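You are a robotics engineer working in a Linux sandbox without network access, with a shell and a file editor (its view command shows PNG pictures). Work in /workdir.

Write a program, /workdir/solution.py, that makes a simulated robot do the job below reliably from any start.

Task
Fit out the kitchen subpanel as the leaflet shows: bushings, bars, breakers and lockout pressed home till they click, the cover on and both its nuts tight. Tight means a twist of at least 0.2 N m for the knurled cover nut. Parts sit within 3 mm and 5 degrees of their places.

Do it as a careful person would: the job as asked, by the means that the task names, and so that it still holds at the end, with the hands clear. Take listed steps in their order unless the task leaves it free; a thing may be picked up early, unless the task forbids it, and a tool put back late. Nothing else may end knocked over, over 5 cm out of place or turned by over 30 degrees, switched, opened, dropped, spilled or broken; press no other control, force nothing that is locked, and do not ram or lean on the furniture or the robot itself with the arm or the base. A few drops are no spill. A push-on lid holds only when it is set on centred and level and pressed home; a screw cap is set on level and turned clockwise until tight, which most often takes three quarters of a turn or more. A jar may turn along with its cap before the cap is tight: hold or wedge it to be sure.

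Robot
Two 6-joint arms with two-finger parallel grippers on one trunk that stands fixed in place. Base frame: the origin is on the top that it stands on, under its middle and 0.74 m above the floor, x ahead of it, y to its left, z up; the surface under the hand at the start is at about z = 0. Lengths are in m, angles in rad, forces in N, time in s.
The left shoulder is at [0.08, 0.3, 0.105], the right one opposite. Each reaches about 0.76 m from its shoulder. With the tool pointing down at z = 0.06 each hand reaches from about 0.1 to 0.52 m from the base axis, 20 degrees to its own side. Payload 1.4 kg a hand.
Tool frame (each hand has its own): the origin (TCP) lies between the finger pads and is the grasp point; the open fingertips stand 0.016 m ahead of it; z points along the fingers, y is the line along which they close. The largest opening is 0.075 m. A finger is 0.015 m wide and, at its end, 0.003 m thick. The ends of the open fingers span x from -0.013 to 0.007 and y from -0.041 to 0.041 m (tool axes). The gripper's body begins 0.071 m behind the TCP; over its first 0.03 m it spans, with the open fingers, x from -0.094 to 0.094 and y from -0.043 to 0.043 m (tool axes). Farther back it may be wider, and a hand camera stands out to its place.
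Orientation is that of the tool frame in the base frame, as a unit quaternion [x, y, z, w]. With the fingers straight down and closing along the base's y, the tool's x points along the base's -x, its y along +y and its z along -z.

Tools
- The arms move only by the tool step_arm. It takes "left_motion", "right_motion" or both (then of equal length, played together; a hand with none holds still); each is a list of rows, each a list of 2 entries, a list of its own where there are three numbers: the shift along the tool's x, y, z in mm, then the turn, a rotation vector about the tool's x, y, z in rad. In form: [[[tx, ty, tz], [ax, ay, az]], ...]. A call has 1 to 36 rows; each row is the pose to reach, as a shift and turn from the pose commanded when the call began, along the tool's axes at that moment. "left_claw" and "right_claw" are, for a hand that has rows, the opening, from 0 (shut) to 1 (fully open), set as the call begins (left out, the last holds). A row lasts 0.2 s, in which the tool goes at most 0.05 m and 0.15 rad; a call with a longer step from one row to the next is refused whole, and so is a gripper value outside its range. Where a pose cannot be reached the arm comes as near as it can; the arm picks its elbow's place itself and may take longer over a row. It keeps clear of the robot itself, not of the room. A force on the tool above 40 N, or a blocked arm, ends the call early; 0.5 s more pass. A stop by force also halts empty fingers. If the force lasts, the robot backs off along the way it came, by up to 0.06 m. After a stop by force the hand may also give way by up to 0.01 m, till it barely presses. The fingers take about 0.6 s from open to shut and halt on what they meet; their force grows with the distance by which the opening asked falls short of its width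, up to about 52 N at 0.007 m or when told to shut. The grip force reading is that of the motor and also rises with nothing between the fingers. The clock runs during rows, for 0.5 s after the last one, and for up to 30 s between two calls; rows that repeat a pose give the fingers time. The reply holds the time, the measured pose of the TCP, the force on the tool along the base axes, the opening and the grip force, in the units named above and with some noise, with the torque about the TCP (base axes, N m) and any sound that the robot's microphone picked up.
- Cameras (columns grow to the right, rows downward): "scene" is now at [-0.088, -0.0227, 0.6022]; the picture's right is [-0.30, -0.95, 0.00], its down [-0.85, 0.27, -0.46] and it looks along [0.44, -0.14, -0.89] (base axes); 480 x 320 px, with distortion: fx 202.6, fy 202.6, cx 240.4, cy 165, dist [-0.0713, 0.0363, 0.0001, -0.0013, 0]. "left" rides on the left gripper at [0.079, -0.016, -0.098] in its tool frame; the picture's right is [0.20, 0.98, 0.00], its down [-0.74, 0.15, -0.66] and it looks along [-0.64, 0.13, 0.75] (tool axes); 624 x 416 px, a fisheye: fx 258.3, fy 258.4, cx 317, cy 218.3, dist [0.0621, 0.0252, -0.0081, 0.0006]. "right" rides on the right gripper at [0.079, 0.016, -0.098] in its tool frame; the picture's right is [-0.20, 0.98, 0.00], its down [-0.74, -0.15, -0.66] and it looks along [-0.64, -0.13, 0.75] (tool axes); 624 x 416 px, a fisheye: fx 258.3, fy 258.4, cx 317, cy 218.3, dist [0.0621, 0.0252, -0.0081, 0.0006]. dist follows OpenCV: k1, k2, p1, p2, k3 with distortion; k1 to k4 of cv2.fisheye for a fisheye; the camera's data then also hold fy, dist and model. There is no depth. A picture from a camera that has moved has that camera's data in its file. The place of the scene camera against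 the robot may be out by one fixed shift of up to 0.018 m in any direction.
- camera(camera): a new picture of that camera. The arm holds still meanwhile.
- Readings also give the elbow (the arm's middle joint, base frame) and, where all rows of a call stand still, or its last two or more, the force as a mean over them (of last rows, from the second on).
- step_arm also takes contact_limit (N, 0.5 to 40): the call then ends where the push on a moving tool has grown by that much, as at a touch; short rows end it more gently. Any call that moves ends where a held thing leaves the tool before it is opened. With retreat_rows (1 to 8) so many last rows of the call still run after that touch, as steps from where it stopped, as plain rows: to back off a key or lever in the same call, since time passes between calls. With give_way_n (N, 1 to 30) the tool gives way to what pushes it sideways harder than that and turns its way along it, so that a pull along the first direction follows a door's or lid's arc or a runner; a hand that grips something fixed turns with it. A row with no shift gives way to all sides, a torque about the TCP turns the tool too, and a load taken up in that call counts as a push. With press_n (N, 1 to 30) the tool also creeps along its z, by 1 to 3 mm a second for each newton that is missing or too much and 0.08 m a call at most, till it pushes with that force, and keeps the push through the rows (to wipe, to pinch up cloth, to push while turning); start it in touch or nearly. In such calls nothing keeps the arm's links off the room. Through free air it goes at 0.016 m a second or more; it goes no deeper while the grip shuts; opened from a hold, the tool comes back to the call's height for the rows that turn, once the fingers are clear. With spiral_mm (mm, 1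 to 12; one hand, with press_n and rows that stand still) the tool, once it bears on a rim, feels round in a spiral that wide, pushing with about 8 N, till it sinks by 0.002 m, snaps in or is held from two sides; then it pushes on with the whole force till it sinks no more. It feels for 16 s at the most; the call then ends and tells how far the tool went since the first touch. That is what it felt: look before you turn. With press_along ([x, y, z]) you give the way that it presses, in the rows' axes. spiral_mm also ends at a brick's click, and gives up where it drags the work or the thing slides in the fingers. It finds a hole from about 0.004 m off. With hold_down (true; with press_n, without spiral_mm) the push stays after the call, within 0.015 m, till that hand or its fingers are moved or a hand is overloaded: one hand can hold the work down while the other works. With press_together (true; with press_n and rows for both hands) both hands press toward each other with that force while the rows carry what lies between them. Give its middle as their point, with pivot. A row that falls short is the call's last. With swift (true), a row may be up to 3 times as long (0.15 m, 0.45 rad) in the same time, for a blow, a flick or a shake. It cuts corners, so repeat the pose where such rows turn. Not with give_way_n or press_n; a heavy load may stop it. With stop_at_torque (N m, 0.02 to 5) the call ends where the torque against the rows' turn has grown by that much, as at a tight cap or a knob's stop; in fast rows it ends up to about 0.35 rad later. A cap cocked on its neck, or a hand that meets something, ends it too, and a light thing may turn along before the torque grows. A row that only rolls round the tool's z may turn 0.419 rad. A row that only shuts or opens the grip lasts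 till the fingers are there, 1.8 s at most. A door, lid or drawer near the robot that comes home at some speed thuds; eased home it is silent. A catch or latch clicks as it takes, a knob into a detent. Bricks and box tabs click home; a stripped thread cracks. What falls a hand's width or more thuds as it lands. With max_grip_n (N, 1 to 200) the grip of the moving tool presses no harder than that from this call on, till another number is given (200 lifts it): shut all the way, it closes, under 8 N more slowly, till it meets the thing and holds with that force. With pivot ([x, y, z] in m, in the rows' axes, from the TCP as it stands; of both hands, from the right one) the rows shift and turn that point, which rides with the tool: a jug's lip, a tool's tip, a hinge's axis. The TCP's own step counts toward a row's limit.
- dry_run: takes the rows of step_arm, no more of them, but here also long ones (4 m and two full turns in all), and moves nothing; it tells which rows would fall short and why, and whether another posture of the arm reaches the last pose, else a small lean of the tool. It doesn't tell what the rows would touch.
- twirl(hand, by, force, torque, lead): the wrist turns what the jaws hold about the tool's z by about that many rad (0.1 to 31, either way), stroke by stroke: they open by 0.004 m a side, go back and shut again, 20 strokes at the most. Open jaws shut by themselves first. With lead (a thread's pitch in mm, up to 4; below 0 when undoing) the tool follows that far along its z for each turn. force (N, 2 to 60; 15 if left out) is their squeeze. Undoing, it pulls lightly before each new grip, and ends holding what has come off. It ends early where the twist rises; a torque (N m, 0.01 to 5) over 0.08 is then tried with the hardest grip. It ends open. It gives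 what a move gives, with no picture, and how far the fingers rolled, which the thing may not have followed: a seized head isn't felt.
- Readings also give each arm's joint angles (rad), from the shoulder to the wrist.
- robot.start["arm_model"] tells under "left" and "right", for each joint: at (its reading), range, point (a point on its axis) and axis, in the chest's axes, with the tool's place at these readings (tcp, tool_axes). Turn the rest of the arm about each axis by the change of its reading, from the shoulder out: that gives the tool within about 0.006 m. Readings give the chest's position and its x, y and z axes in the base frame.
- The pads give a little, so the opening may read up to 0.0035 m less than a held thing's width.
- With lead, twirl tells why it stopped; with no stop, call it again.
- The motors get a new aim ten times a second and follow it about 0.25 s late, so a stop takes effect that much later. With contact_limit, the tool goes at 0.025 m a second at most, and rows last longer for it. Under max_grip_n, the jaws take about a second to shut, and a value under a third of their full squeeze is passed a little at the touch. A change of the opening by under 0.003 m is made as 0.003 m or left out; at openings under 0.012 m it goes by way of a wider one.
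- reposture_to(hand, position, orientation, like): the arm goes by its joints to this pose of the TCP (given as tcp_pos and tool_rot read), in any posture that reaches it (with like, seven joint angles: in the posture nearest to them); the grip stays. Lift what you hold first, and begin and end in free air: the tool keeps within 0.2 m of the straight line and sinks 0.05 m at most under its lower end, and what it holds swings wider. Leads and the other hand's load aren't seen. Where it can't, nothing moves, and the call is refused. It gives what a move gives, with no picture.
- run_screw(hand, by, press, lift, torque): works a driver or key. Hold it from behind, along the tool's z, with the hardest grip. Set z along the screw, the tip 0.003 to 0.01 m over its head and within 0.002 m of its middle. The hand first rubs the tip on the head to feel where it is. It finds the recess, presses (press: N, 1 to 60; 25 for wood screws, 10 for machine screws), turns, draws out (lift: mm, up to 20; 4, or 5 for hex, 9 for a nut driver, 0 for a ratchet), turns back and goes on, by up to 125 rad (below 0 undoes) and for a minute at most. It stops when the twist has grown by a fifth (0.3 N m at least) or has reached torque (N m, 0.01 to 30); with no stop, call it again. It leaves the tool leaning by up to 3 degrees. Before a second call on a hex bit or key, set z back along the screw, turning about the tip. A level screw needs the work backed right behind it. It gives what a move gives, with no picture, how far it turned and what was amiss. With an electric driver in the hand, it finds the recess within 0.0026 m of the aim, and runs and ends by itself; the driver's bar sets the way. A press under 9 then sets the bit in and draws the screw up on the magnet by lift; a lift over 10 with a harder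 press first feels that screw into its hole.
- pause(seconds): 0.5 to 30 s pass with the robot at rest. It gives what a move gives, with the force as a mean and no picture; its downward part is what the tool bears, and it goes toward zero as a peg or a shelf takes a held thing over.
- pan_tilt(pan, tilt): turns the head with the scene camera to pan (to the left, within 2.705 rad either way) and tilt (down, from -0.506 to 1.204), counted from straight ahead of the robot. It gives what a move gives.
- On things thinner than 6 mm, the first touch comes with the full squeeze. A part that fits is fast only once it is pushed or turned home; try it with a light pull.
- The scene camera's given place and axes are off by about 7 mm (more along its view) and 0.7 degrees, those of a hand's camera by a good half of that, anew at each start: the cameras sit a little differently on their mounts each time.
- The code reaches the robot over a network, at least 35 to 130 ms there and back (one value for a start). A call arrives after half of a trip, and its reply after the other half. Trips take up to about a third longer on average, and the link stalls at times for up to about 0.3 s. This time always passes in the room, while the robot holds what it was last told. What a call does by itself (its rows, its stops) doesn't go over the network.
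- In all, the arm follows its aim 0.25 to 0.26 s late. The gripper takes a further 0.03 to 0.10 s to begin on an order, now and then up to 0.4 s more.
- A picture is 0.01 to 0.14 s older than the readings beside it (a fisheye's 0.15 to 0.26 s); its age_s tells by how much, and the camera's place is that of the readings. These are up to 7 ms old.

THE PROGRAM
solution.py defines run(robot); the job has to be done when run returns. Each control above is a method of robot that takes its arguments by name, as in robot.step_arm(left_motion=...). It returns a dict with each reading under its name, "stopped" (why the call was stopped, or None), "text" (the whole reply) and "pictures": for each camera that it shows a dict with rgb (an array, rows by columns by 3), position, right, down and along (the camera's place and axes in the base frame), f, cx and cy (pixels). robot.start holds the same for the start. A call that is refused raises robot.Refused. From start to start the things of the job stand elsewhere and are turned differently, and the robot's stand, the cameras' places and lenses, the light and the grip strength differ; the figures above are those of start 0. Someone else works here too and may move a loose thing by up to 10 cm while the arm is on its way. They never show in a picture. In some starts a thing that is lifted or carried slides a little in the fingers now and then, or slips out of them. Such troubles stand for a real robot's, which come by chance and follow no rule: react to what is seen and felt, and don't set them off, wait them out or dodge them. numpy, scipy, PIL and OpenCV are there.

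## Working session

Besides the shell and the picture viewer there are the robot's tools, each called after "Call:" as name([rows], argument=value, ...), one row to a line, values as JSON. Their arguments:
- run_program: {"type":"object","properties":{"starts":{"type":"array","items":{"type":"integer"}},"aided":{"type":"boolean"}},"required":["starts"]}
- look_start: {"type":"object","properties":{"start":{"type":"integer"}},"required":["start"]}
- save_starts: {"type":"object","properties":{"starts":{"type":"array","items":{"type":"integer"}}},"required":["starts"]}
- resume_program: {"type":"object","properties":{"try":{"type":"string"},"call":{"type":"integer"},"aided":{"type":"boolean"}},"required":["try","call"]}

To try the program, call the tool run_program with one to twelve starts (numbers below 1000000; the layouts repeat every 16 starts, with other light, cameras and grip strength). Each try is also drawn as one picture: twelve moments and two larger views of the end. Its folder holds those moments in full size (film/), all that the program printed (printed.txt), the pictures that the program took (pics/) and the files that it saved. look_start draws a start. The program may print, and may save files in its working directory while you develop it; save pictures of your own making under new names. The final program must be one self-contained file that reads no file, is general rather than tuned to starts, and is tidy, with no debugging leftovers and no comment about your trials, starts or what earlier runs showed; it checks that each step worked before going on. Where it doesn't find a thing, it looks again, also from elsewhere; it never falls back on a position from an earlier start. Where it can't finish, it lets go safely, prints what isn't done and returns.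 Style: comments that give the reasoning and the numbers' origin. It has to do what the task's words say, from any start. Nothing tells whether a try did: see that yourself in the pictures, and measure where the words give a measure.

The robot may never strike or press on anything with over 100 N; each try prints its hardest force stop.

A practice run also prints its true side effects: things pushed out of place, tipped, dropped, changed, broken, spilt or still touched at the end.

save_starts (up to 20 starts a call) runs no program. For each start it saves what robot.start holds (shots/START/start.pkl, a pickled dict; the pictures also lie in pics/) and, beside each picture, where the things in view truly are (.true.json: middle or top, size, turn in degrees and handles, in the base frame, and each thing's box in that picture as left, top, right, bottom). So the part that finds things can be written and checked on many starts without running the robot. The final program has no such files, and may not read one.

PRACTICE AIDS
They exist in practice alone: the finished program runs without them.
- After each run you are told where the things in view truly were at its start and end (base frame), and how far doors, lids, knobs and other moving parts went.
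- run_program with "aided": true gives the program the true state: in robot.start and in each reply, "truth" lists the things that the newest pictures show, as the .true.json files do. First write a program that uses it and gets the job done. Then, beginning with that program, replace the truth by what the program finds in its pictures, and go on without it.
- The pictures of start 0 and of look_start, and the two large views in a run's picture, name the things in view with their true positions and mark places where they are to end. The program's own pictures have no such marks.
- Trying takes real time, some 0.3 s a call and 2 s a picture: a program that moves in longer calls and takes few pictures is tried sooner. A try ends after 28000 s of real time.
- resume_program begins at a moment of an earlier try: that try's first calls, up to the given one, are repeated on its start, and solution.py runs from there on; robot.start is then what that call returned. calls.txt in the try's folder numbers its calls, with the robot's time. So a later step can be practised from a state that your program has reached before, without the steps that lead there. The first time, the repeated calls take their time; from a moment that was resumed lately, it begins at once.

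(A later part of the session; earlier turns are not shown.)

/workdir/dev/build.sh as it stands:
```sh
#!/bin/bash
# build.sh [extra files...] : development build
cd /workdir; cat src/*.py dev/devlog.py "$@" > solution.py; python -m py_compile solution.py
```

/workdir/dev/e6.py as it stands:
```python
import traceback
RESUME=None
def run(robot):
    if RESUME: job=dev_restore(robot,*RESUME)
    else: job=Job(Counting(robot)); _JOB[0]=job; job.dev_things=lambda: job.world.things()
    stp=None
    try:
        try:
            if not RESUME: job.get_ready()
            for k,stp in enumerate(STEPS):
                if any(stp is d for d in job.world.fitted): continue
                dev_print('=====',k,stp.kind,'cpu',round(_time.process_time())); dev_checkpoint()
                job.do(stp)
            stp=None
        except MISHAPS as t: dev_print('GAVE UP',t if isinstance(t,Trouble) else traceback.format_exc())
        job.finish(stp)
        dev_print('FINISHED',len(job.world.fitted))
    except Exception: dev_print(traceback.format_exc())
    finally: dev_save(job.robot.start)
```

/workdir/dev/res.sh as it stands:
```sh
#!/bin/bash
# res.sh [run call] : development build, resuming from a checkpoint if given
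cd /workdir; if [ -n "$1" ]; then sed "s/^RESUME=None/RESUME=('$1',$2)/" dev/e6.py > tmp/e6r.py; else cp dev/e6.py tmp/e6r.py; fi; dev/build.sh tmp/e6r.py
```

```bash
cd /workdir; cat src/j_job.py | sed -n 331,640p
```

```text
ATTEMPTS = 8
MISHAPS = (Trouble, ValueError, IndexError, cv2.error)  # a fit on a useless picture may also fail in the numbers
STROKE = 225 * DEG  # as far as the wrist rolls, and five of the eight flats as which a nut's knurl grips
PECKS = [(1, 0), (-1, 0), (0, 1), (0, -1), (2, 0), (-2, 0), (1, 1), (-1, -1), (1, -1), (-1, 1), (0, 0)]
THREAD = 6 * MM     # a nut that is set on its stud stands this far above the cover; a turn takes it down 1 mm


class Job(Handler):
    def cost_of_fitting(self, step):
        """For the right hand: a function from a grasp to the cost of fitting the part with it."""
        known, places = {}, same_places(step.kind, self.world.box.T @ step.seat)

        def cost(grasp):
            hold = grasp.hold if MARKS[step.kind].period else flat(0, 0, -facing(grasp.hold)) @ grasp.hold
            key = (grasp.grip, tuple(hold.round(4).ravel()))
            if key not in known:  # a pinch is only for turning a part over, and a nut is turned about the tool's z
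                known[key] = np.inf if not grasp.grip.yaws or step.kind == "nut" and hold[2, 2] > -0.999 else best_place(
                    self.right, step.kind, hold, grasp.grip, places, self.obstacles(self.right), step.stops[-1])[0]
            return known[key]
        return cost

    def fetch(self, step):
        """Gets a part for this step into the right hand, by way of a nearer spot if need be."""
        world, then = self.world, self.cost_of_fitting(step)
        ways = [(self.right, then), (self.right, ferrying), (self.left, ferrying)]
        looked = False
        for _ in range(6):
            if not world.of_kind(step.kind):
                self.seek(step.kind)
            # One that has come to lie in the box would be in the way of the others.
            parts = [part for part in world.of_kind(step.kind) if world.in_box(part)] or world.of_kind(step.kind)
            if not parts:
                raise Trouble(f"no {step.kind} is to be seen")
            plans = [(grasp.cost, part, arm, after) for part in parts for arm, after in ways
                     if (grasp := best_grasp(arm, part, self.obstacles(arm, part), after))]
            if plans:
                _, part, arm, after = min(plans, key=lambda plan: plan[0])
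                self.pick(arm, part, after)
                if after is then:
                    return
                part = self.set_down(arm, then)
                if not part.tipped:
                    return self.pick(self.right, part, then)
                continue
            self.last_seen = parts[0].middle
            if not looked:  # a few mm may make the difference
                for part in parts:
                    self.look_aside(part)
                looked = True
                continue
            rakes = [(arm, part, plan) for part in parts for arm in self.arms
                     if part.kind in LOW_PARTS and (plan := self.plan_rake(arm, part))]
            if not rakes:
                break
            self.rake(*min(rakes, key=lambda rake: rake[2].cost))
        world.loose = [part for part in world.loose if part.kind != step.kind]  # they may have been seen wrongly
        raise Trouble(f"no {step.kind} is within reach")

    def align(self, step):
        """Brings the held part to just above its seat.  One picture shows both it and the box, so
        what is left of the calibration's error drops out.  Returns where the seat seems to be."""
        arm, world = self.right, self.world
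        dev_tag("align")  #DEV
        places = same_places(step.kind, world.box.T @ step.seat)
        cost, seat = best_place(arm, step.kind, inv(arm.held.T), arm.grasp.grip, places, self.obstacles(arm), step.stops[-1], 0.3)
        if cost == np.inf:
            raise Trouble(f"the {step.kind} can't be fitted as it is held")
        in_box, height = inv(world.box.T) @ seat, step.stops[0]
        self.go(arm, above(arm, seat @ inv(arm.held.T), height, arm.held.T[:3, 3]))
        for stop in step.stops:
            if stop != height:
                arm.free_move(climb(arm, seat @ inv(arm.held.T), height, stop, arm.held.T[:3, 3], 0.3))
                height = stop
            for _ in range(3):
                view = arm.look()
                self.see_held(arm, view)
                box = world.see_box(arm, view, [arm.held.at(arm.T @ arm.held.T)])
                if box is None:
                    raise Trouble("the box isn't seen")
                seat, foot = box @ in_box, arm.held.T[:3, 3]
                off = twist_to(raised(seat, stop), arm.T @ arm.held.T)
                dev_print("  align", step.kind, round(stop / MM), (off * TW).round(1))  #DEV
                goal = above(arm, seat @ inv(arm.held.T), stop, foot)
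                if goal is None:
                    raise Trouble(f"the {step.kind}'s seat is out of reach as it is held")
                arm.settle(arm.calibration.tool(goal), foot, 0.5 * MM)
                if norm(off[:2]) < (2.5 if stop == step.stops[-1] else 5) * MM:
                    break
        return seat

    def lower_into(self, step, seat):
        """Lowers the part till it bears on something.  If that is a rim, it is lifted and tried a little to the
        side: the wrist is too soft to slide it there.  Returns where the seat is found to be.
        Every rim is 7.5 mm or more above the seat, or 5 mm above the start of a nut's thread."""
        arm, down, stop = self.right, -seat[:3, 2], step.stops[-1]
        dev_tag("press")  #DEV
        # The camera is least sure of the way that it faces, most of all along a bar.
        aside = flat(0, 0, facing(arm.T))[:3, :2] * (3.5 if step.kind in BARS else 2.2, 1.8) * MM
        place = seat
        for peck in PECKS:
            arm.touch(10 if step.kind in BARS else 5, stop + 4 * MM, down)
            if step.kind in BARS and not arm.snapped:  # with one end on the rim it tips between the pads
                self.see_held(arm, arm.look())
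            off = twist_to(seat, arm.T @ arm.held.T)
            dev_print("  lowered", "(0, 0)" if place is seat else tuple(((place - seat)[:2, 3] / MM).round(1).tolist()), (off * TW).round(1), arm.force)  #DEV
            tipped = norm(off[3:5]) > 2.2 * DEG
            if arm.snapped or off[2] < (THREAD + 2.5 * MM if step.kind == "nut" else 5 * MM) and not tipped:
                return place
            if off[2] > stop - 0.5 * MM:
                raise Trouble(f"the {step.kind} meets something too soon")
            arm.look()  #DEV
            if step.kind in BARS and tipped:
                place = place @ pose((0, -np.sign(off[3]) * 2.5 * MM, 0))  # toward its low end
            else:
                place = shifted(seat, aside @ peck)
            height = max(stop, off[2] + 3.5 * MM)
            arm.line(raised(arm.T, height - off[2]), rest=0)
            T = raised(place @ inv(arm.held.T), height)
            arm.line(T, rest=0)
            arm.settle(T, arm.held.T[:3, 3], 0.5 * MM)
        raise Trouble(f"the {step.kind} doesn't go in")

    def press_till_it_snaps(self, seat):
        """Pushes ever harder.  The controller's push ends at 30 N and a catch may need 45 N, so the
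        last of it comes from aiming deeper, which the robot's own force stop bounds."""
        arm, down = self.right, -seat[:3, 2]
        for force in (14, 21, 30):
            if not arm.snapped:
                arm.press(force, arm.still(1.4), down)
                dev_print("  press", force, ((arm.T[:3, 3] - seat[:3, 3]) * 1000).round(1), arm.force, round(arm.opening / MM, 1))  #DEV
        for _ in range(3):
            if arm.snapped or arm.nudge(2 * MM * down):
                break
            dev_print("  nudge", ((arm.T[:3, 3] - seat[:3, 3]) * 1000).round(1), arm.force)  #DEV

    def press_from_above(self, step, seat):
        """With the fingertips on its top the part is free to find its own way down."""
        arm, grip = self.right, PRESSES[step.kind]
        dev_tag("press top")  #DEV
        options = [(lean + awkwardness(arm, T, opening_for(grip, 0), self.obstacles(arm), 12 * MM), T) for yaw in grip.yaws
                   for lean in (0, 0.15, 0.3) for T in [seat @ grasp_of(grip, yaw * DEG, lean, 0).hold]]
        cost, T = min(options, key=lambda option: option[0])
        if cost == np.inf:
            raise Trouble(f"the fingers don't get at the {step.kind}'s top")
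        self.go(arm, above(arm, T, 25 * MM), opening_for(grip, 0))
        arm.free_move(climb(arm, T, 25 * MM, 9 * MM, pace=0.3), rest=0)
        arm.settle(raised(T, 9 * MM), TIPS)
        arm.touch(5, 12 * MM)
        dev_print("  on top", (arm.T[:3, 3] - T[:3, 3]).round(4) * 1000, arm.force)  #DEV
        self.press_till_it_snaps(seat)
        arm.touch(3)
        self.back_off(arm, arm.opening)

    def tighten(self, seat):
        """Turns the nut clockwise, stroke by stroke, till it twice running resists with 0.33 N m: well over
        the 0.2 N m asked.  Under a 40 N grip the fingers would ride over the knurl at 0.7 N m."""
        arm = self.right
        dev_tag("tighten")  #DEV
        foot, opening = arm.held.T[:3, 3], opening_for(arm.grasp.grip, 7)
        first = arm.T
        axis = flat(*apply(first, foot)[:2])
        middle = facing(first) - arm.q[5]  # the way the hand faces in the middle of its roll
        # After the first stroke the fingertips stay 5.5 mm above the cover, and the nut sinks between them.
        later = seat[2, 3] + 5.5 * MM - tips_height(first, opening)

        def at(turn, rise):
            return raised(axis @ flat(0, 0, middle + turn - facing(first)) @ inv(axis) @ first, rise)

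        def rows(a, b, rises, step):
            n = 2 + int(abs(b - a) / step)
            return [arm.solve(at(*pair)) for pair in np.linspace((a, rises[0]), (b, rises[1]), n)[1:]] + [arm.solve(at(b, rises[1]))]

        arm.bias, rises, stops = np.zeros(6), (-1 * MM, -2 * MM), 0
        for _ in range(18):  # the thread's six turns take ten strokes
            began = wrap(facing(arm.T) - middle)
            stopped = arm.play(rows(began, -STROKE / 2, rises, 0.06 if stops else 0.135), stop_at_torque=0.33)
            ended = wrap(facing(arm.T) - middle)
            dev_print("  stroke", round(began, 2), round(ended, 2), (apply(inv(seat) @ arm.T, foot) * 1000).round(1), arm.force, arm.reply["right_torque"], round(arm.opening / MM, 1))  #DEV
            if stopped and "torque" not in stopped:
                break
            stops = stops + 1 if stopped else 0
            if stops > 1 and began - ended < 0.7:
                return True
            if not stopped or ended < 0.8 - STROKE / 2:
                rises = (later + 0.6 * MM, later - 0.6 * MM)
                arm.grip(opening, 0.6)
                arm.play(rows(ended, STROKE / 2, (rises[1], rises[0]), 0.35), swift=True)
                arm.settle(at(STROKE / 2, rises[0]), foot, 1.5 * MM)
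                arm.grip(0.0, 1.0, max_grip_n=40)
                if not holds(arm, arm.grasp.grip):
                    break
        return False

    def see_seated(self, step):
        """The part as it is seen at its seat, or None; and where the seat seems to be."""
        dev_tag("check")  #DEV
        arm, world = self.right, self.world
        seat = world.box.T @ step.seat
        for turn in (None, 0, 60, -60):
            if turn is not None:
                goal = vantage(arm, seat[:3, 3], yaw_of(seat) + turn * DEG, 0.2, self.obstacles(arm) + [Thing(step.kind, seat)])
                if goal is None:
                    continue
                self.go(arm, goal)
            view = arm.look()
            box = world.see_box(arm, view, [Thing(step.kind, world.box.T @ step.seat)])
            if box is not None:
                seat = box @ step.seat
                fit = view.fit(Thing(step.kind, seat), [world.box.at(box)], spread_of(3, 4, 2, 3), (8, 5, 3, 2))
                dev_print("  check", round(fit.share, 2), fit.count, (twist_to(seat, fit.T) * TW).round(1))  #DEV
                if fit.share > 0.5 and fit.count >= FEW:
                    return Thing(step.kind, fit.T), seat
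        return None, seat

    def fit_part(self, step):
        arm, world = self.right, self.world
        if not arm.held:
            self.fetch(step)
        arm.snapped, seat = False, self.align(step)
        dev_checkpoint("aligned")  #DEV
        seat = self.lower_into(step, seat)
        if step.kind == "nut":
            fast = self.tighten(seat)
        else:
            if step.kind in PRESSES:
                self.press_till_it_snaps(seat)
            arm.touch(3, down=-seat[:3, 2])
        self.back_off(arm, opening_for(arm.grasp.grip, RELEASE))
        part, seat = self.see_seated(step)
        if step.kind in PRESSES and part and not arm.snapped:
            self.press_from_above(step, seat)
            part, seat = self.see_seated(step)
        off = twist_to(seat, part.T) if part else np.full(6, np.inf)
        in_place = norm(off[:2]) < 3.5 * MM and off[2] < 6 * MM and norm(off[3:5]) < 5 * DEG
        if not (arm.snapped if step.kind in PRESSES else in_place and (step.kind != "nut" or fast)):
            if part:
                part.unsure = True
                world.loose.append(part)
            self.last_seen = seat[:3, 3]
            raise Trouble(f"the {step.kind} isn't home")
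        dev_print("  DONE", step.kind, "in place", int(in_place))  #DEV
        world.add_to_box(step)
        arm.calibration.refit(world.box.T)

    def recover(self, step, keep):
        """After a trouble: gets the hand up, and empty unless it may keep the part for another try."""
        arm, self.world.upset = self.out, True
        dev_tag("recover")  #DEV
        arm.look()  #DEV
        if arm.held and holds(arm, arm.grasp.grip):
            part = arm.held.at(arm.T @ arm.held.T)
            arm.free_move(climb(arm, arm.T, 0, max(10 * MM, CARRY - part.foot), arm.held.middle))
            if not keep or arm is not self.right or not arm.grasp.grip.yaws:
                self.set_down(arm, self.cost_of_fitting(step))
            return
        slipped = arm.held
        self.back_off(arm, max(arm.opening, 20 * MM) + 4 * MM)
        self.world.update(arm.look())
        if slipped:  # till it is found it may be in the way of anything
            self.last_seen = arm.T[:3, 3]
            self.seek(slipped.kind)

    def do(self, step):
        """After a trouble the same hold gets a second try; then the part is set down and taken anew."""
        for attempt in range(ATTEMPTS):
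            try:
                if attempt:
                    dev_checkpoint("trouble")  #DEV
                    self.recover(step, keep=attempt % 2 == 1)
                return self.fit_part(step)
            except MISHAPS as trouble:
                dev_trouble(trouble)  #DEV
                why = trouble
        raise Trouble(why)

    def finish(self, step):
        """Sets down what is still held, and takes the hands clear."""
        for _ in range(3):
            try:
                if step:
                    self.recover(step, keep=False)
                return self.go(self.out, self.parked(self.out))
            except MISHAPS as trouble:
                dev_trouble(trouble)  #DEV
                print(f"The {self.out.side} arm didn't get clear: {trouble}.")


def run(robot):
    job, step = Job(robot), None
    try:
        job.get_ready()
        for step in STEPS:
            job.do(step)
        step = None
        print("All parts are in, the cover is on, both nuts are tight and the lockout is on.")
    except MISHAPS as trouble:
        left = STEPS[len(job.world.fitted):]
        print(f"Stopped, as {trouble}.  Not fitted: {', '.join(step.kind for step in left)}.")
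    if job.out:
        job.finish(step)
```

```bash
cd /workdir; rm -rf src_028; cp -r src src_028; dev/res.sh; wc -l solution.py
```

```text
2613 solution.py
```

Call:
run_program(starts=[209,211,212,213,214,215,216,217,218,219,220,221])

```text
start 209: the program ran to its end; ended at 1371 s after 793 calls; force stops 0; side effects: none; picture: runs/028_start209/film.png
truly, at the start (base frame, m): subpanel cover middle [0.309, 0.168, 0.015], turned -99.0 degrees; cable bushing middle [0.132, -0.349, 0.011], turned -78.0 degrees; cable bushing middle [0.258, -0.471, 0.011], turned -60.0 degrees; cable bushing middle [0.174, -0.457, 0.011], turned -54.0 degrees; cable bushing middle [0.147, -0.527, 0.011], turned -93.0 degrees; white neutral bar middle [0.551, 0.0, 0.011], turned -91.0 degrees; green ground bar middle [0.516, 0.121, 0.011], turned -68.0 degrees; wide main breaker middle [0.429, -0.396, 0.034], turned -102.0 degrees; yellow topped breaker middle [0.31, -0.532, 0.034], turned -92.0 degrees; blue topped breaker middle [0.32, -0.402, 0.034], turned -79.0 degrees; white topped breaker middle [0.428, -0.597, 0.034], turned -86.0 degrees; yellow topped breaker middle [0.437, -0.485, 0.034], turned -92.0 degrees; yellow topped breaker middle [0.331, -0.624, 0.034], turned -77.0 degrees; blue topped breaker middle [0.344, -0.474, 0.034], turned -97.0 degrees; knurled cover nut middle [0.591, 0.021, 0.007], turned -58.0 degrees; knurled cover nut middle [0.58, 0.113, 0.007], turned -110.0 degrees
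truly, at the end (base frame, m): subpanel cover middle [0.331, -0.2, 0.077], turned -90.0 degrees; wide main breaker middle [0.375, -0.116, 0.054], turned -90.0 degrees; yellow topped breaker middle [0.375, -0.242, 0.054], turned -90.0 degrees; blue topped breaker middle [0.375, -0.298, 0.054], turned -90.0 degrees; white topped breaker middle [0.375, -0.214, 0.054], turned -90.0 degrees; yellow topped breaker middle [0.375, -0.158, 0.054], turned -90.0 degrees; yellow topped breaker middle [0.375, -0.27, 0.054], turned -91.0 degrees; blue topped breaker middle [0.375, -0.186, 0.054], turned -90.0 degrees; knurled cover nut middle [0.3, -0.319, 0.072], turned -63.0 degrees; knurled cover nut middle [0.3, -0.081, 0.072], turned 110.0 degrees; handle lockout middle [0.365, -0.116, 0.086], turned 90.0 degrees

start 211: the program ran to its end; ended at 1374 s after 834 calls; force stops 3, the hardest at 41 N; side effects: none; picture: runs/028_start211/film.png
truly, at the start (base frame, m): subpanel cover middle [0.279, 0.16, 0.015], turned -79.0 degrees; cable bushing middle [0.199, -0.358, 0.011], turned -83.0 degrees; cable bushing middle [0.172, -0.46, 0.011], turned -80.0 degrees; cable bushing middle [0.241, -0.462, 0.011], turned -70.0 degrees; cable bushing middle [0.17, -0.535, 0.011], turned -72.0 degrees; white neutral bar middle [0.456, -0.031, 0.011], turned -124.0 degrees; green ground bar middle [0.46, 0.202, 0.011], turned -90.0 degrees; wide main breaker middle [0.471, -0.376, 0.034], turned -97.0 degrees; yellow topped breaker middle [0.323, -0.524, 0.034], turned -87.0 degrees; blue topped breaker middle [0.351, -0.394, 0.034], turned -115.0 degrees; white topped breaker middle [0.418, -0.603, 0.034], turned -129.0 degrees; yellow topped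 breaker middle [0.476, -0.479, 0.034], turned -66.0 degrees; yellow topped breaker middle [0.322, -0.596, 0.034], turned -89.0 degrees; blue topped breaker middle [0.338, -0.449, 0.034], turned -91.0 degrees; knurled cover nut middle [0.554, 0.054, 0.007], turned -120.0 degrees; knurled cover nut middle [0.649, 0.005, 0.007], turned -60.0 degrees
truly, at the end (base frame, m): subpanel cover middle [0.33, -0.2, 0.077], turned -90.0 degrees; wide main breaker middle [0.375, -0.116, 0.054], turned -90.0 degrees; yellow topped breaker middle [0.375, -0.158, 0.054], turned -90.0 degrees; blue topped breaker middle [0.375, -0.186, 0.054], turned -90.0 degrees; white topped breaker middle [0.375, -0.214, 0.054], turned -90.0 degrees; yellow topped breaker middle [0.375, -0.27, 0.054], turned -89.0 degrees; yellow topped breaker middle [0.375, -0.242, 0.054], turned -90.0 degrees; blue topped breaker middle [0.375, -0.298, 0.054], turned -90.0 degrees; knurled cover nut middle [0.3, -0.081, 0.072], turned 141.0 degrees; knurled cover nut middle [0.3, -0.319, 0.072], turned 116.0 degrees; handle lockout middle [0.365, -0.116, 0.086], turned -90.0 degrees

start 212: the program ran to its end; ended at 1412 s after 834 calls; force stops 0; side effects: none; picture: runs/028_start212/film.png
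truly, at the start (base frame, m): subpanel cover middle [0.322, 0.167, 0.015], turned -79.0 degrees; cable bushing middle [0.264, -0.354, 0.011], turned -123.0 degrees; cable bushing middle [0.198, -0.455, 0.011], turned -104.0 degrees; cable bushing middle [0.138, -0.484, 0.011], turned -109.0 degrees; cable bushing middle [0.115, -0.579, 0.011], turned -109.0 degrees; white neutral bar middle [0.568, -0.056, 0.011], turned -92.0 degrees; green ground bar middle [0.55, 0.124, 0.011], turned -116.0 degrees; wide main breaker middle [0.429, -0.431, 0.034], turned -101.0 degrees; yellow topped breaker middle [0.323, -0.54, 0.034], turned -94.0 degrees; blue topped breaker middle [0.32, -0.414, 0.034], turned -83.0 degrees; white topped breaker middle [0.427, -0.581, 0.034], turned -110.0 degrees; yellow topped breaker middle [0.426, -0.517, 0.034], turned -101.0 degrees; yellow topped breaker middle [0.327, -0.596, 0.034], turned -86.0 degrees; blue topped breaker middle [0.314, -0.484, 0.034], turned -69.0 degrees; knurled cover nut middle [0.6, 0.038, 0.007], turned -62.0 degrees; knurled cover nut middle [0.675, 0.028, 0.007], turned -54.0 degrees
truly, at the end (base frame, m): subpanel cover middle [0.33, -0.2, 0.077], turned -90.0 degrees; wide main breaker middle [0.375, -0.116, 0.054], turned -90.0 degrees; yellow topped breaker middle [0.375, -0.242, 0.054], turned -90.0 degrees; blue topped breaker middle [0.375, -0.186, 0.054], turned -90.0 degrees; white topped breaker middle [0.375, -0.214, 0.054], turned -90.0 degrees; yellow topped breaker middle [0.375, -0.158, 0.054], turned -90.0 degrees; yellow topped breaker middle [0.375, -0.27, 0.054], turned -90.0 degrees; blue topped breaker middle [0.375, -0.298, 0.054], turned -90.0 degrees; knurled cover nut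 middle [0.3, -0.081, 0.072], turned 157.0 degrees; knurled cover nut middle [0.3, -0.319, 0.072], turned -105.0 degrees; handle lockout middle [0.365, -0.116, 0.086], turned -89.0 degrees

start 213: the program ran to its end; ended at 1492 s after 858 calls; force stops 0; side effects: none; picture: runs/028_start213/film.png
truly, at the start (base frame, m): subpanel cover middle [0.28, 0.171, 0.015], turned -75.0 degrees; cable bushing middle [0.219, -0.399, 0.011], turned -111.0 degrees; cable bushing middle [0.23, -0.47, 0.011], turned -58.0 degrees; cable bushing middle [0.153, -0.475, 0.011], turned -101.0 degrees; cable bushing middle [0.251, -0.619, 0.011], turned -96.0 degrees; white neutral bar middle [0.537, 0.033, 0.011], turned -79.0 degrees; green ground bar middle [0.553, 0.131, 0.011], turned -83.0 degrees; wide main breaker middle [0.421, -0.405, 0.034], turned -101.0 degrees; yellow topped breaker middle [0.311, -0.535, 0.034], turned -98.0 degrees; blue topped breaker middle [0.314, -0.417, 0.034], turned -92.0 degrees; white topped breaker middle [0.473, -0.602, 0.034], turned -65.0 degrees; yellow topped breaker middle [0.431, -0.519, 0.034], turned -80.0 degrees; yellow topped breaker middle [0.374, -0.63, 0.034], turned -108.0 degrees; blue topped breaker middle [0.335, -0.485, 0.034], turned -95.0 degrees; knurled cover nut middle [0.448, 0.11, 0.007], turned -95.0 degrees; knurled cover nut middle [0.664, 0.026, 0.007], turned -89.0 degrees
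truly, at the end (base frame, m): subpanel cover middle [0.33, -0.2, 0.077], turned -90.0 degrees; wide main breaker middle [0.375, -0.116, 0.054], turned -90.0 degrees; yellow topped breaker middle [0.375, -0.158, 0.054], turned -90.0 degrees; blue topped breaker middle [0.375, -0.186, 0.054], turned -90.0 degrees; white topped breaker middle [0.375, -0.214, 0.054], turned -90.0 degrees; yellow topped breaker middle [0.375, -0.242, 0.054], turned -90.0 degrees; yellow topped breaker middle [0.375, -0.27, 0.054], turned -90.0 degrees; blue topped breaker middle [0.375, -0.298, 0.054], turned -90.0 degrees; knurled cover nut middle [0.3, -0.081, 0.072], turned -115.0 degrees; knurled cover nut middle [0.3, -0.319, 0.072], turned 87.0 degrees; handle lockout middle [0.365, -0.116, 0.086], turned 90.0 degrees

start 214: the program ran to its end; ended at 1286 s after 784 calls; force stops 1, the hardest at 47 N; side effects: none; picture: runs/028_start214/film.png
truly, at the start (base frame, m): subpanel cover middle [0.214, -0.046, 0.015], turned -114.0 degrees; cable bushing middle [0.225, -0.486, 0.011], turned -91.0 degrees; cable bushing middle [0.181, -0.55, 0.011], turned -91.0 degrees; cable bushing middle [0.144, -0.624, 0.011], turned -125.0 degrees; cable bushing middle [0.222, -0.72, 0.011], turned -72.0 degrees; white neutral bar middle [0.537, -0.105, 0.011], turned -87.0 degrees; green ground bar middle [0.424, 0.114, 0.011], turned -73.0 degrees; wide main breaker middle [0.425, -0.501, 0.034], turned -102.0 degrees; yellow topped breaker middle [0.327, -0.629, 0.034], turned -87.0 degrees; blue topped breaker middle [0.321, -0.517, 0.034], turned -89.0 degrees; white topped breaker middle [0.423, -0.717, 0.034], turned -101.0 degrees; yellow topped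 breaker middle [0.424, -0.614, 0.034], turned -97.0 degrees; yellow topped breaker middle [0.316, -0.683, 0.034], turned -91.0 degrees; blue topped breaker middle [0.332, -0.567, 0.034], turned -88.0 degrees; knurled cover nut middle [0.456, -0.164, 0.007], turned -78.0 degrees; knurled cover nut middle [0.596, -0.024, 0.007], turned -129.0 degrees
truly, at the end (base frame, m): subpanel cover middle [0.33, -0.3, 0.077], turned -90.0 degrees; wide main breaker middle [0.375, -0.216, 0.054], turned -90.0 degrees; yellow topped breaker middle [0.375, -0.258, 0.054], turned -90.0 degrees; blue topped breaker middle [0.375, -0.286, 0.054], turned -90.0 degrees; white topped breaker middle [0.375, -0.314, 0.054], turned -90.0 degrees; yellow topped breaker middle [0.375, -0.37, 0.054], turned -90.0 degrees; yellow topped breaker middle [0.375, -0.342, 0.054], turned -90.0 degrees; blue topped breaker middle [0.375, -0.398, 0.054], turned -90.0 degrees; knurled cover nut middle [0.3, -0.181, 0.072], turned -81.0 degrees; knurled cover nut middle [0.3, -0.419, 0.072], turned 19.0 degrees; handle lockout middle [0.365, -0.216, 0.086], turned 89.0 degrees

start 215: the program ran to its end; ended at 1344 s after 756 calls; force stops 0; side effects: none; picture: runs/028_start215/film.png
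truly, at the start (base frame, m): subpanel cover middle [0.287, 0.161, 0.015], turned -79.0 degrees; cable bushing middle [0.187, -0.324, 0.011], turned -74.0 degrees; cable bushing middle [0.144, -0.463, 0.011], turned -127.0 degrees; cable bushing middle [0.209, -0.536, 0.011], turned -109.0 degrees; cable bushing middle [0.146, -0.598, 0.011], turned -80.0 degrees; white neutral bar middle [0.459, 0.027, 0.011], turned -112.0 degrees; green ground bar middle [0.537, 0.121, 0.011], turned -69.0 degrees; wide main breaker middle [0.453, -0.392, 0.034], turned -79.0 degrees; yellow topped breaker middle [0.336, -0.531, 0.034], turned -101.0 degrees; blue topped breaker middle [0.328, -0.377, 0.034], turned -58.0 degrees; white topped breaker middle [0.455, -0.598, 0.034], turned -87.0 degrees; yellow topped breaker middle [0.47, -0.458, 0.034], turned -87.0 degrees; yellow topped breaker middle [0.433, -0.53, 0.034], turned -83.0 degrees; blue topped breaker middle [0.376, -0.47, 0.034], turned -95.0 degrees; knurled cover nut middle [0.595, -0.028, 0.007], turned -122.0 degrees; knurled cover nut middle [0.572, 0.05, 0.007], turned -102.0 degrees
truly, at the end (base frame, m): subpanel cover middle [0.33, -0.2, 0.077], turned -90.0 degrees; wide main breaker middle [0.375, -0.116, 0.054], turned -90.0 degrees; yellow topped breaker middle [0.375, -0.158, 0.054], turned -90.0 degrees; blue topped breaker middle [0.375, -0.298, 0.054], turned -90.0 degrees; white topped breaker middle [0.375, -0.214, 0.054], turned -90.0 degrees; yellow topped breaker middle [0.375, -0.27, 0.054], turned -90.0 degrees; yellow topped breaker middle [0.375, -0.242, 0.054], turned -90.0 degrees; blue topped breaker middle [0.375, -0.186, 0.054], turned -90.0 degrees; knurled cover nut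 middle [0.3, -0.319, 0.072], turned 35.0 degrees; knurled cover nut middle [0.3, -0.081, 0.072], turned -137.0 degrees; handle lockout middle [0.365, -0.116, 0.086], turned 90.0 degrees

start 216: the program ran to its end; ended at 1267 s after 741 calls; force stops 0; side effects: none; picture: runs/028_start216/film.png
truly, at the start (base frame, m): subpanel cover middle [0.274, 0.17, 0.015], turned -100.0 degrees; cable bushing middle [0.333, -0.38, 0.011], turned -69.0 degrees; cable bushing middle [0.166, -0.358, 0.011], turned -105.0 degrees; cable bushing middle [0.238, -0.46, 0.011], turned -80.0 degrees; cable bushing middle [0.209, -0.567, 0.011], turned -98.0 degrees; white neutral bar middle [0.511, 0.04, 0.011], turned -89.0 degrees; green ground bar middle [0.565, 0.031, 0.011], turned -120.0 degrees; wide main breaker middle [0.428, -0.432, 0.034], turned -84.0 degrees; yellow topped breaker middle [0.323, -0.527, 0.034], turned -86.0 degrees; blue topped breaker middle [0.334, -0.427, 0.034], turned -91.0 degrees; white topped breaker middle [0.457, -0.56, 0.034], turned -81.0 degrees; yellow topped breaker middle [0.53, -0.509, 0.034], turned -95.0 degrees; yellow topped breaker middle [0.337, -0.639, 0.034], turned -105.0 degrees; blue topped breaker middle [0.319, -0.472, 0.034], turned -89.0 degrees; knurled cover nut middle [0.506, -0.057, 0.007], turned -76.0 degrees; knurled cover nut middle [0.599, 0.125, 0.007], turned -76.0 degrees
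truly, at the end (base frame, m): subpanel cover middle [0.331, -0.201, 0.077], turned -90.0 degrees; wide main breaker middle [0.375, -0.116, 0.054], turned -90.0 degrees; yellow topped breaker middle [0.375, -0.242, 0.054], turned -90.0 degrees; blue topped breaker middle [0.375, -0.186, 0.054], turned -90.0 degrees; white topped breaker middle [0.375, -0.214, 0.054], turned -90.0 degrees; yellow topped breaker middle [0.375, -0.27, 0.054], turned -89.0 degrees; yellow topped breaker middle [0.375, -0.158, 0.054], turned -90.0 degrees; blue topped breaker middle [0.375, -0.298, 0.054], turned -89.0 degrees; knurled cover nut middle [0.3, -0.081, 0.072], turned 66.0 degrees; knurled cover nut middle [0.3, -0.319, 0.072], turned -121.0 degrees; handle lockout middle [0.365, -0.116, 0.086], turned -89.0 degrees

start 217: the program ran to its end; ended at 1541 s after 861 calls; force stops 0; side effects: none; picture: runs/028_start217/film.png
truly, at the start (base frame, m): subpanel cover middle [0.282, 0.168, 0.015], turned -119.0 degrees; cable bushing middle [0.329, -0.364, 0.011], turned -82.0 degrees; cable bushing middle [0.235, -0.474, 0.011], turned -65.0 degrees; cable bushing middle [0.161, -0.448, 0.011], turned -118.0 degrees; cable bushing middle [0.191, -0.571, 0.011], turned -114.0 degrees; white neutral bar middle [0.481, -0.044, 0.011], turned -67.0 degrees; green ground bar middle [0.538, 0.146, 0.011], turned -114.0 degrees; wide main breaker middle [0.441, -0.404, 0.034], turned -52.0 degrees; yellow topped breaker middle [0.31, -0.525, 0.034], turned -104.0 degrees; blue topped breaker middle [0.323, -0.424, 0.034], turned -88.0 degrees; white topped breaker middle [0.421, -0.584, 0.034], turned -61.0 degrees; yellow topped breaker middle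 [0.426, -0.502, 0.034], turned -84.0 degrees; yellow topped breaker middle [0.309, -0.596, 0.034], turned -91.0 degrees; blue topped breaker middle [0.191, -0.342, 0.034], turned -68.0 degrees; knurled cover nut middle [0.547, 0.022, 0.007], turned -66.0 degrees; knurled cover nut middle [0.606, 0.035, 0.007], turned -64.0 degrees
truly, at the end (base frame, m): subpanel cover middle [0.33, -0.201, 0.077], turned -90.0 degrees; wide main breaker middle [0.375, -0.116, 0.054], turned -90.0 degrees; yellow topped breaker middle [0.375, -0.27, 0.054], turned -90.0 degrees; blue topped breaker middle [0.375, -0.186, 0.054], turned -90.0 degrees; white topped breaker middle [0.375, -0.214, 0.054], turned -90.0 degrees; yellow topped breaker middle [0.375, -0.158, 0.054], turned -91.0 degrees; yellow topped breaker middle [0.375, -0.242, 0.054], turned -90.0 degrees; blue topped breaker middle [0.375, -0.298, 0.054], turned -90.0 degrees; knurled cover nut middle [0.3, -0.081, 0.072], turned -41.0 degrees; knurled cover nut middle [0.3, -0.319, 0.072], turned -30.0 degrees; handle lockout middle [0.365, -0.116, 0.086], turned 90.0 degrees

start 218: the program ran to its end; ended at 1476 s after 859 calls; force stops 2, the hardest at 43 N; side effects: none; picture: runs/028_start218/film.png
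truly, at the start (base frame, m): subpanel cover middle [0.265, 0.205, 0.015], turned -73.0 degrees; cable bushing middle [0.175, -0.31, 0.011], turned -88.0 degrees; cable bushing middle [0.139, -0.417, 0.011], turned -79.0 degrees; cable bushing middle [0.121, -0.491, 0.011], turned -89.0 degrees; cable bushing middle [0.244, -0.533, 0.011], turned -53.0 degrees; white neutral bar middle [0.442, 0.103, 0.011], turned -70.0 degrees; green ground bar middle [0.464, 0.2, 0.011], turned -91.0 degrees; wide main breaker middle [0.378, -0.351, 0.034], turned -98.0 degrees; yellow topped breaker middle [0.261, -0.469, 0.034], turned -95.0 degrees; blue topped breaker middle [0.271, -0.355, 0.034], turned -92.0 degrees; white topped breaker middle [0.457, -0.513, 0.034], turned -96.0 degrees; yellow topped breaker middle [0.401, -0.429, 0.034], turned -87.0 degrees; yellow topped breaker middle [0.34, -0.55, 0.034], turned -87.0 degrees; blue topped breaker middle [0.259, -0.398, 0.034], turned -89.0 degrees; knurled cover nut middle [0.4, -0.019, 0.007], turned -101.0 degrees; knurled cover nut middle [0.549, 0.175, 0.007], turned -118.0 degrees
truly, at the end (base frame, m): subpanel cover middle [0.279, -0.15, 0.077], turned -90.0 degrees; wide main breaker middle [0.325, -0.066, 0.054], turned -90.0 degrees; yellow topped breaker middle [0.325, -0.192, 0.054], turned -90.0 degrees; blue topped breaker middle [0.325, -0.136, 0.054], turned -90.0 degrees; white topped breaker middle [0.325, -0.164, 0.054], turned -90.0 degrees; yellow topped breaker middle [0.325, -0.108, 0.054], turned -90.0 degrees; yellow topped breaker middle [0.325, -0.22, 0.054], turned -90.0 degrees; blue topped breaker middle [0.325, -0.248, 0.054], turned -90.0 degrees; knurled cover nut middle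 [0.25, -0.269, 0.072], turned -80.0 degrees; knurled cover nut middle [0.25, -0.031, 0.072], turned 101.0 degrees; handle lockout middle [0.315, -0.066, 0.086], turned 91.0 degrees

start 219: the program ran to its end; ended at 1382 s after 804 calls; force stops 0; side effects: none; picture: runs/028_start219/film.png
truly, at the start (base frame, m): subpanel cover middle [0.27, 0.202, 0.015], turned -86.0 degrees; cable bushing middle [0.162, -0.234, 0.011], turned -86.0 degrees; cable bushing middle [0.261, -0.362, 0.011], turned -81.0 degrees; cable bushing middle [0.157, -0.465, 0.011], turned -85.0 degrees; cable bushing middle [0.24, -0.548, 0.011], turned -113.0 degrees; white neutral bar middle [0.421, 0.047, 0.011], turned -97.0 degrees; green ground bar middle [0.504, 0.088, 0.011], turned -114.0 degrees; wide main breaker middle [0.44, -0.365, 0.034], turned -67.0 degrees; yellow topped breaker middle [0.314, -0.496, 0.034], turned -85.0 degrees; blue topped breaker middle [0.336, -0.377, 0.034], turned -95.0 degrees; white topped breaker middle [0.426, -0.568, 0.034], turned -61.0 degrees; yellow topped breaker middle [0.423, -0.47, 0.034], turned -103.0 degrees; yellow topped breaker middle [0.331, -0.568, 0.034], turned -88.0 degrees; blue topped breaker middle [0.322, -0.442, 0.034], turned -89.0 degrees; knurled cover nut middle [0.607, -0.021, 0.007], turned -111.0 degrees; knurled cover nut middle [0.561, 0.064, 0.007], turned -67.0 degrees
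truly, at the end (base frame, m): subpanel cover middle [0.329, -0.15, 0.077], turned -90.0 degrees; wide main breaker middle [0.375, -0.066, 0.054], turned -90.0 degrees; yellow topped breaker middle [0.375, -0.192, 0.054], turned -90.0 degrees; blue topped breaker middle [0.375, -0.136, 0.054], turned -90.0 degrees; white topped breaker middle [0.375, -0.164, 0.054], turned -90.0 degrees; yellow topped breaker middle [0.375, -0.108, 0.054], turned -90.0 degrees; yellow topped breaker middle [0.375, -0.22, 0.054], turned -90.0 degrees; blue topped breaker middle [0.375, -0.248, 0.054], turned -90.0 degrees; knurled cover nut middle [0.3, -0.269, 0.072], turned 103.0 degrees; knurled cover nut middle [0.3, -0.031, 0.072], turned -39.0 degrees; handle lockout middle [0.365, -0.066, 0.086], turned 90.0 degrees

start 220: the program ran to its end; ended at 1369 s after 802 calls; force stops 0; side effects: none; picture: runs/028_start220/film.png
truly, at the start (base frame, m): subpanel cover middle [0.273, 0.156, 0.015], turned -92.0 degrees; cable bushing middle [0.212, -0.356, 0.011], turned -84.0 degrees; cable bushing middle [0.167, -0.427, 0.011], turned -66.0 degrees; cable bushing middle [0.121, -0.5, 0.011], turned -59.0 degrees; cable bushing middle [0.297, -0.642, 0.011], turned -66.0 degrees; white neutral bar middle [0.428, 0.112, 0.011], turned -74.0 degrees; green ground bar middle [0.448, 0.22, 0.011], turned -57.0 degrees; wide main breaker middle [0.434, -0.409, 0.034], turned -96.0 degrees; yellow topped breaker middle [0.325, -0.534, 0.034], turned -101.0 degrees; blue topped breaker middle [0.335, -0.421, 0.034], turned -74.0 degrees; white topped breaker middle [0.513, -0.577, 0.034], turned -76.0 degrees; yellow topped breaker middle [0.444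, -0.49, 0.034], turned -98.0 degrees; yellow topped breaker middle [0.356, -0.59, 0.034], turned -92.0 degrees; blue topped breaker middle [0.336, -0.484, 0.034], turned -87.0 degrees; knurled cover nut middle [0.432, 0.025, 0.007], turned -81.0 degrees; knurled cover nut middle [0.677, 0.02, 0.007], turned -124.0 degrees
truly, at the end (base frame, m): subpanel cover middle [0.331, -0.201, 0.077], turned -90.0 degrees; wide main breaker middle [0.375, -0.116, 0.054], turned -90.0 degrees; yellow topped breaker middle [0.375, -0.158, 0.054], turned -91.0 degrees; blue topped breaker middle [0.375, -0.298, 0.054], turned -90.0 degrees; white topped breaker middle [0.375, -0.214, 0.054], turned -90.0 degrees; yellow topped breaker middle [0.375, -0.27, 0.054], turned -90.0 degrees; yellow topped breaker middle [0.375, -0.242, 0.054], turned -90.0 degrees; blue topped breaker middle [0.375, -0.186, 0.054], turned -90.0 degrees; knurled cover nut middle [0.3, -0.081, 0.072], turned 168.0 degrees; knurled cover nut middle [0.3, -0.319, 0.072], turned 28.0 degrees; handle lockout middle [0.365, -0.116, 0.086], turned -90.0 degrees

start 221: the program ran to its end; ended at 1414 s after 851 calls; force stops 0; side effects: none; picture: runs/028_start221/film.png
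truly, at the start (base frame, m): subpanel cover middle [0.268, 0.164, 0.015], turned -99.0 degrees; cable bushing middle [0.196, -0.365, 0.011], turned -93.0 degrees; cable bushing middle [0.198, -0.465, 0.011], turned -55.0 degrees; cable bushing middle [0.178, -0.518, 0.011], turned -90.0 degrees; cable bushing middle [0.196, -0.596, 0.011], turned -124.0 degrees; white neutral bar middle [0.549, 0.016, 0.011], turned -68.0 degrees; green ground bar middle [0.52, 0.129, 0.011], turned -95.0 degrees; wide main breaker middle [0.435, -0.398, 0.034], turned -72.0 degrees; yellow topped breaker middle [0.332, -0.543, 0.034], turned -77.0 degrees; blue topped breaker middle [0.31, -0.38, 0.034], turned -86.0 degrees; white topped breaker middle [0.549, -0.561, 0.034], turned -89.0 degrees; yellow topped breaker middle [0.422, -0.482, 0.034], turned -106.0 degrees; yellow topped breaker middle [0.413, -0.613, 0.034], turned -83.0 degrees; blue topped breaker middle [0.318, -0.474, 0.034], turned -100.0 degrees; knurled cover nut middle [0.428, 0.12, 0.007], turned -56.0 degrees; knurled cover nut middle [0.62, 0.009, 0.007], turned -82.0 degrees
truly, at the end (base frame, m): subpanel cover middle [0.33, -0.201, 0.077], turned -90.0 degrees; wide main breaker middle [0.375, -0.116, 0.054], turned -90.0 degrees; yellow topped breaker middle [0.375, -0.242, 0.054], turned -90.0 degrees; blue topped breaker middle [0.375, -0.186, 0.054], turned -90.0 degrees; white topped breaker middle [0.375, -0.214, 0.054], turned -90.0 degrees; yellow topped breaker middle [0.375, -0.158, 0.054], turned -90.0 degrees; yellow topped breaker middle [0.375, -0.27, 0.054], turned -90.0 degrees; blue topped breaker middle [0.375, -0.298, 0.054], turned -90.0 degrees; knurled cover nut middle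 [0.3, -0.081, 0.072], turned -72.0 degrees; knurled cover nut middle [0.3, -0.319, 0.072], turned 123.0 degrees; handle lockout middle [0.365, -0.116, 0.086], turned 89.0 degrees
```

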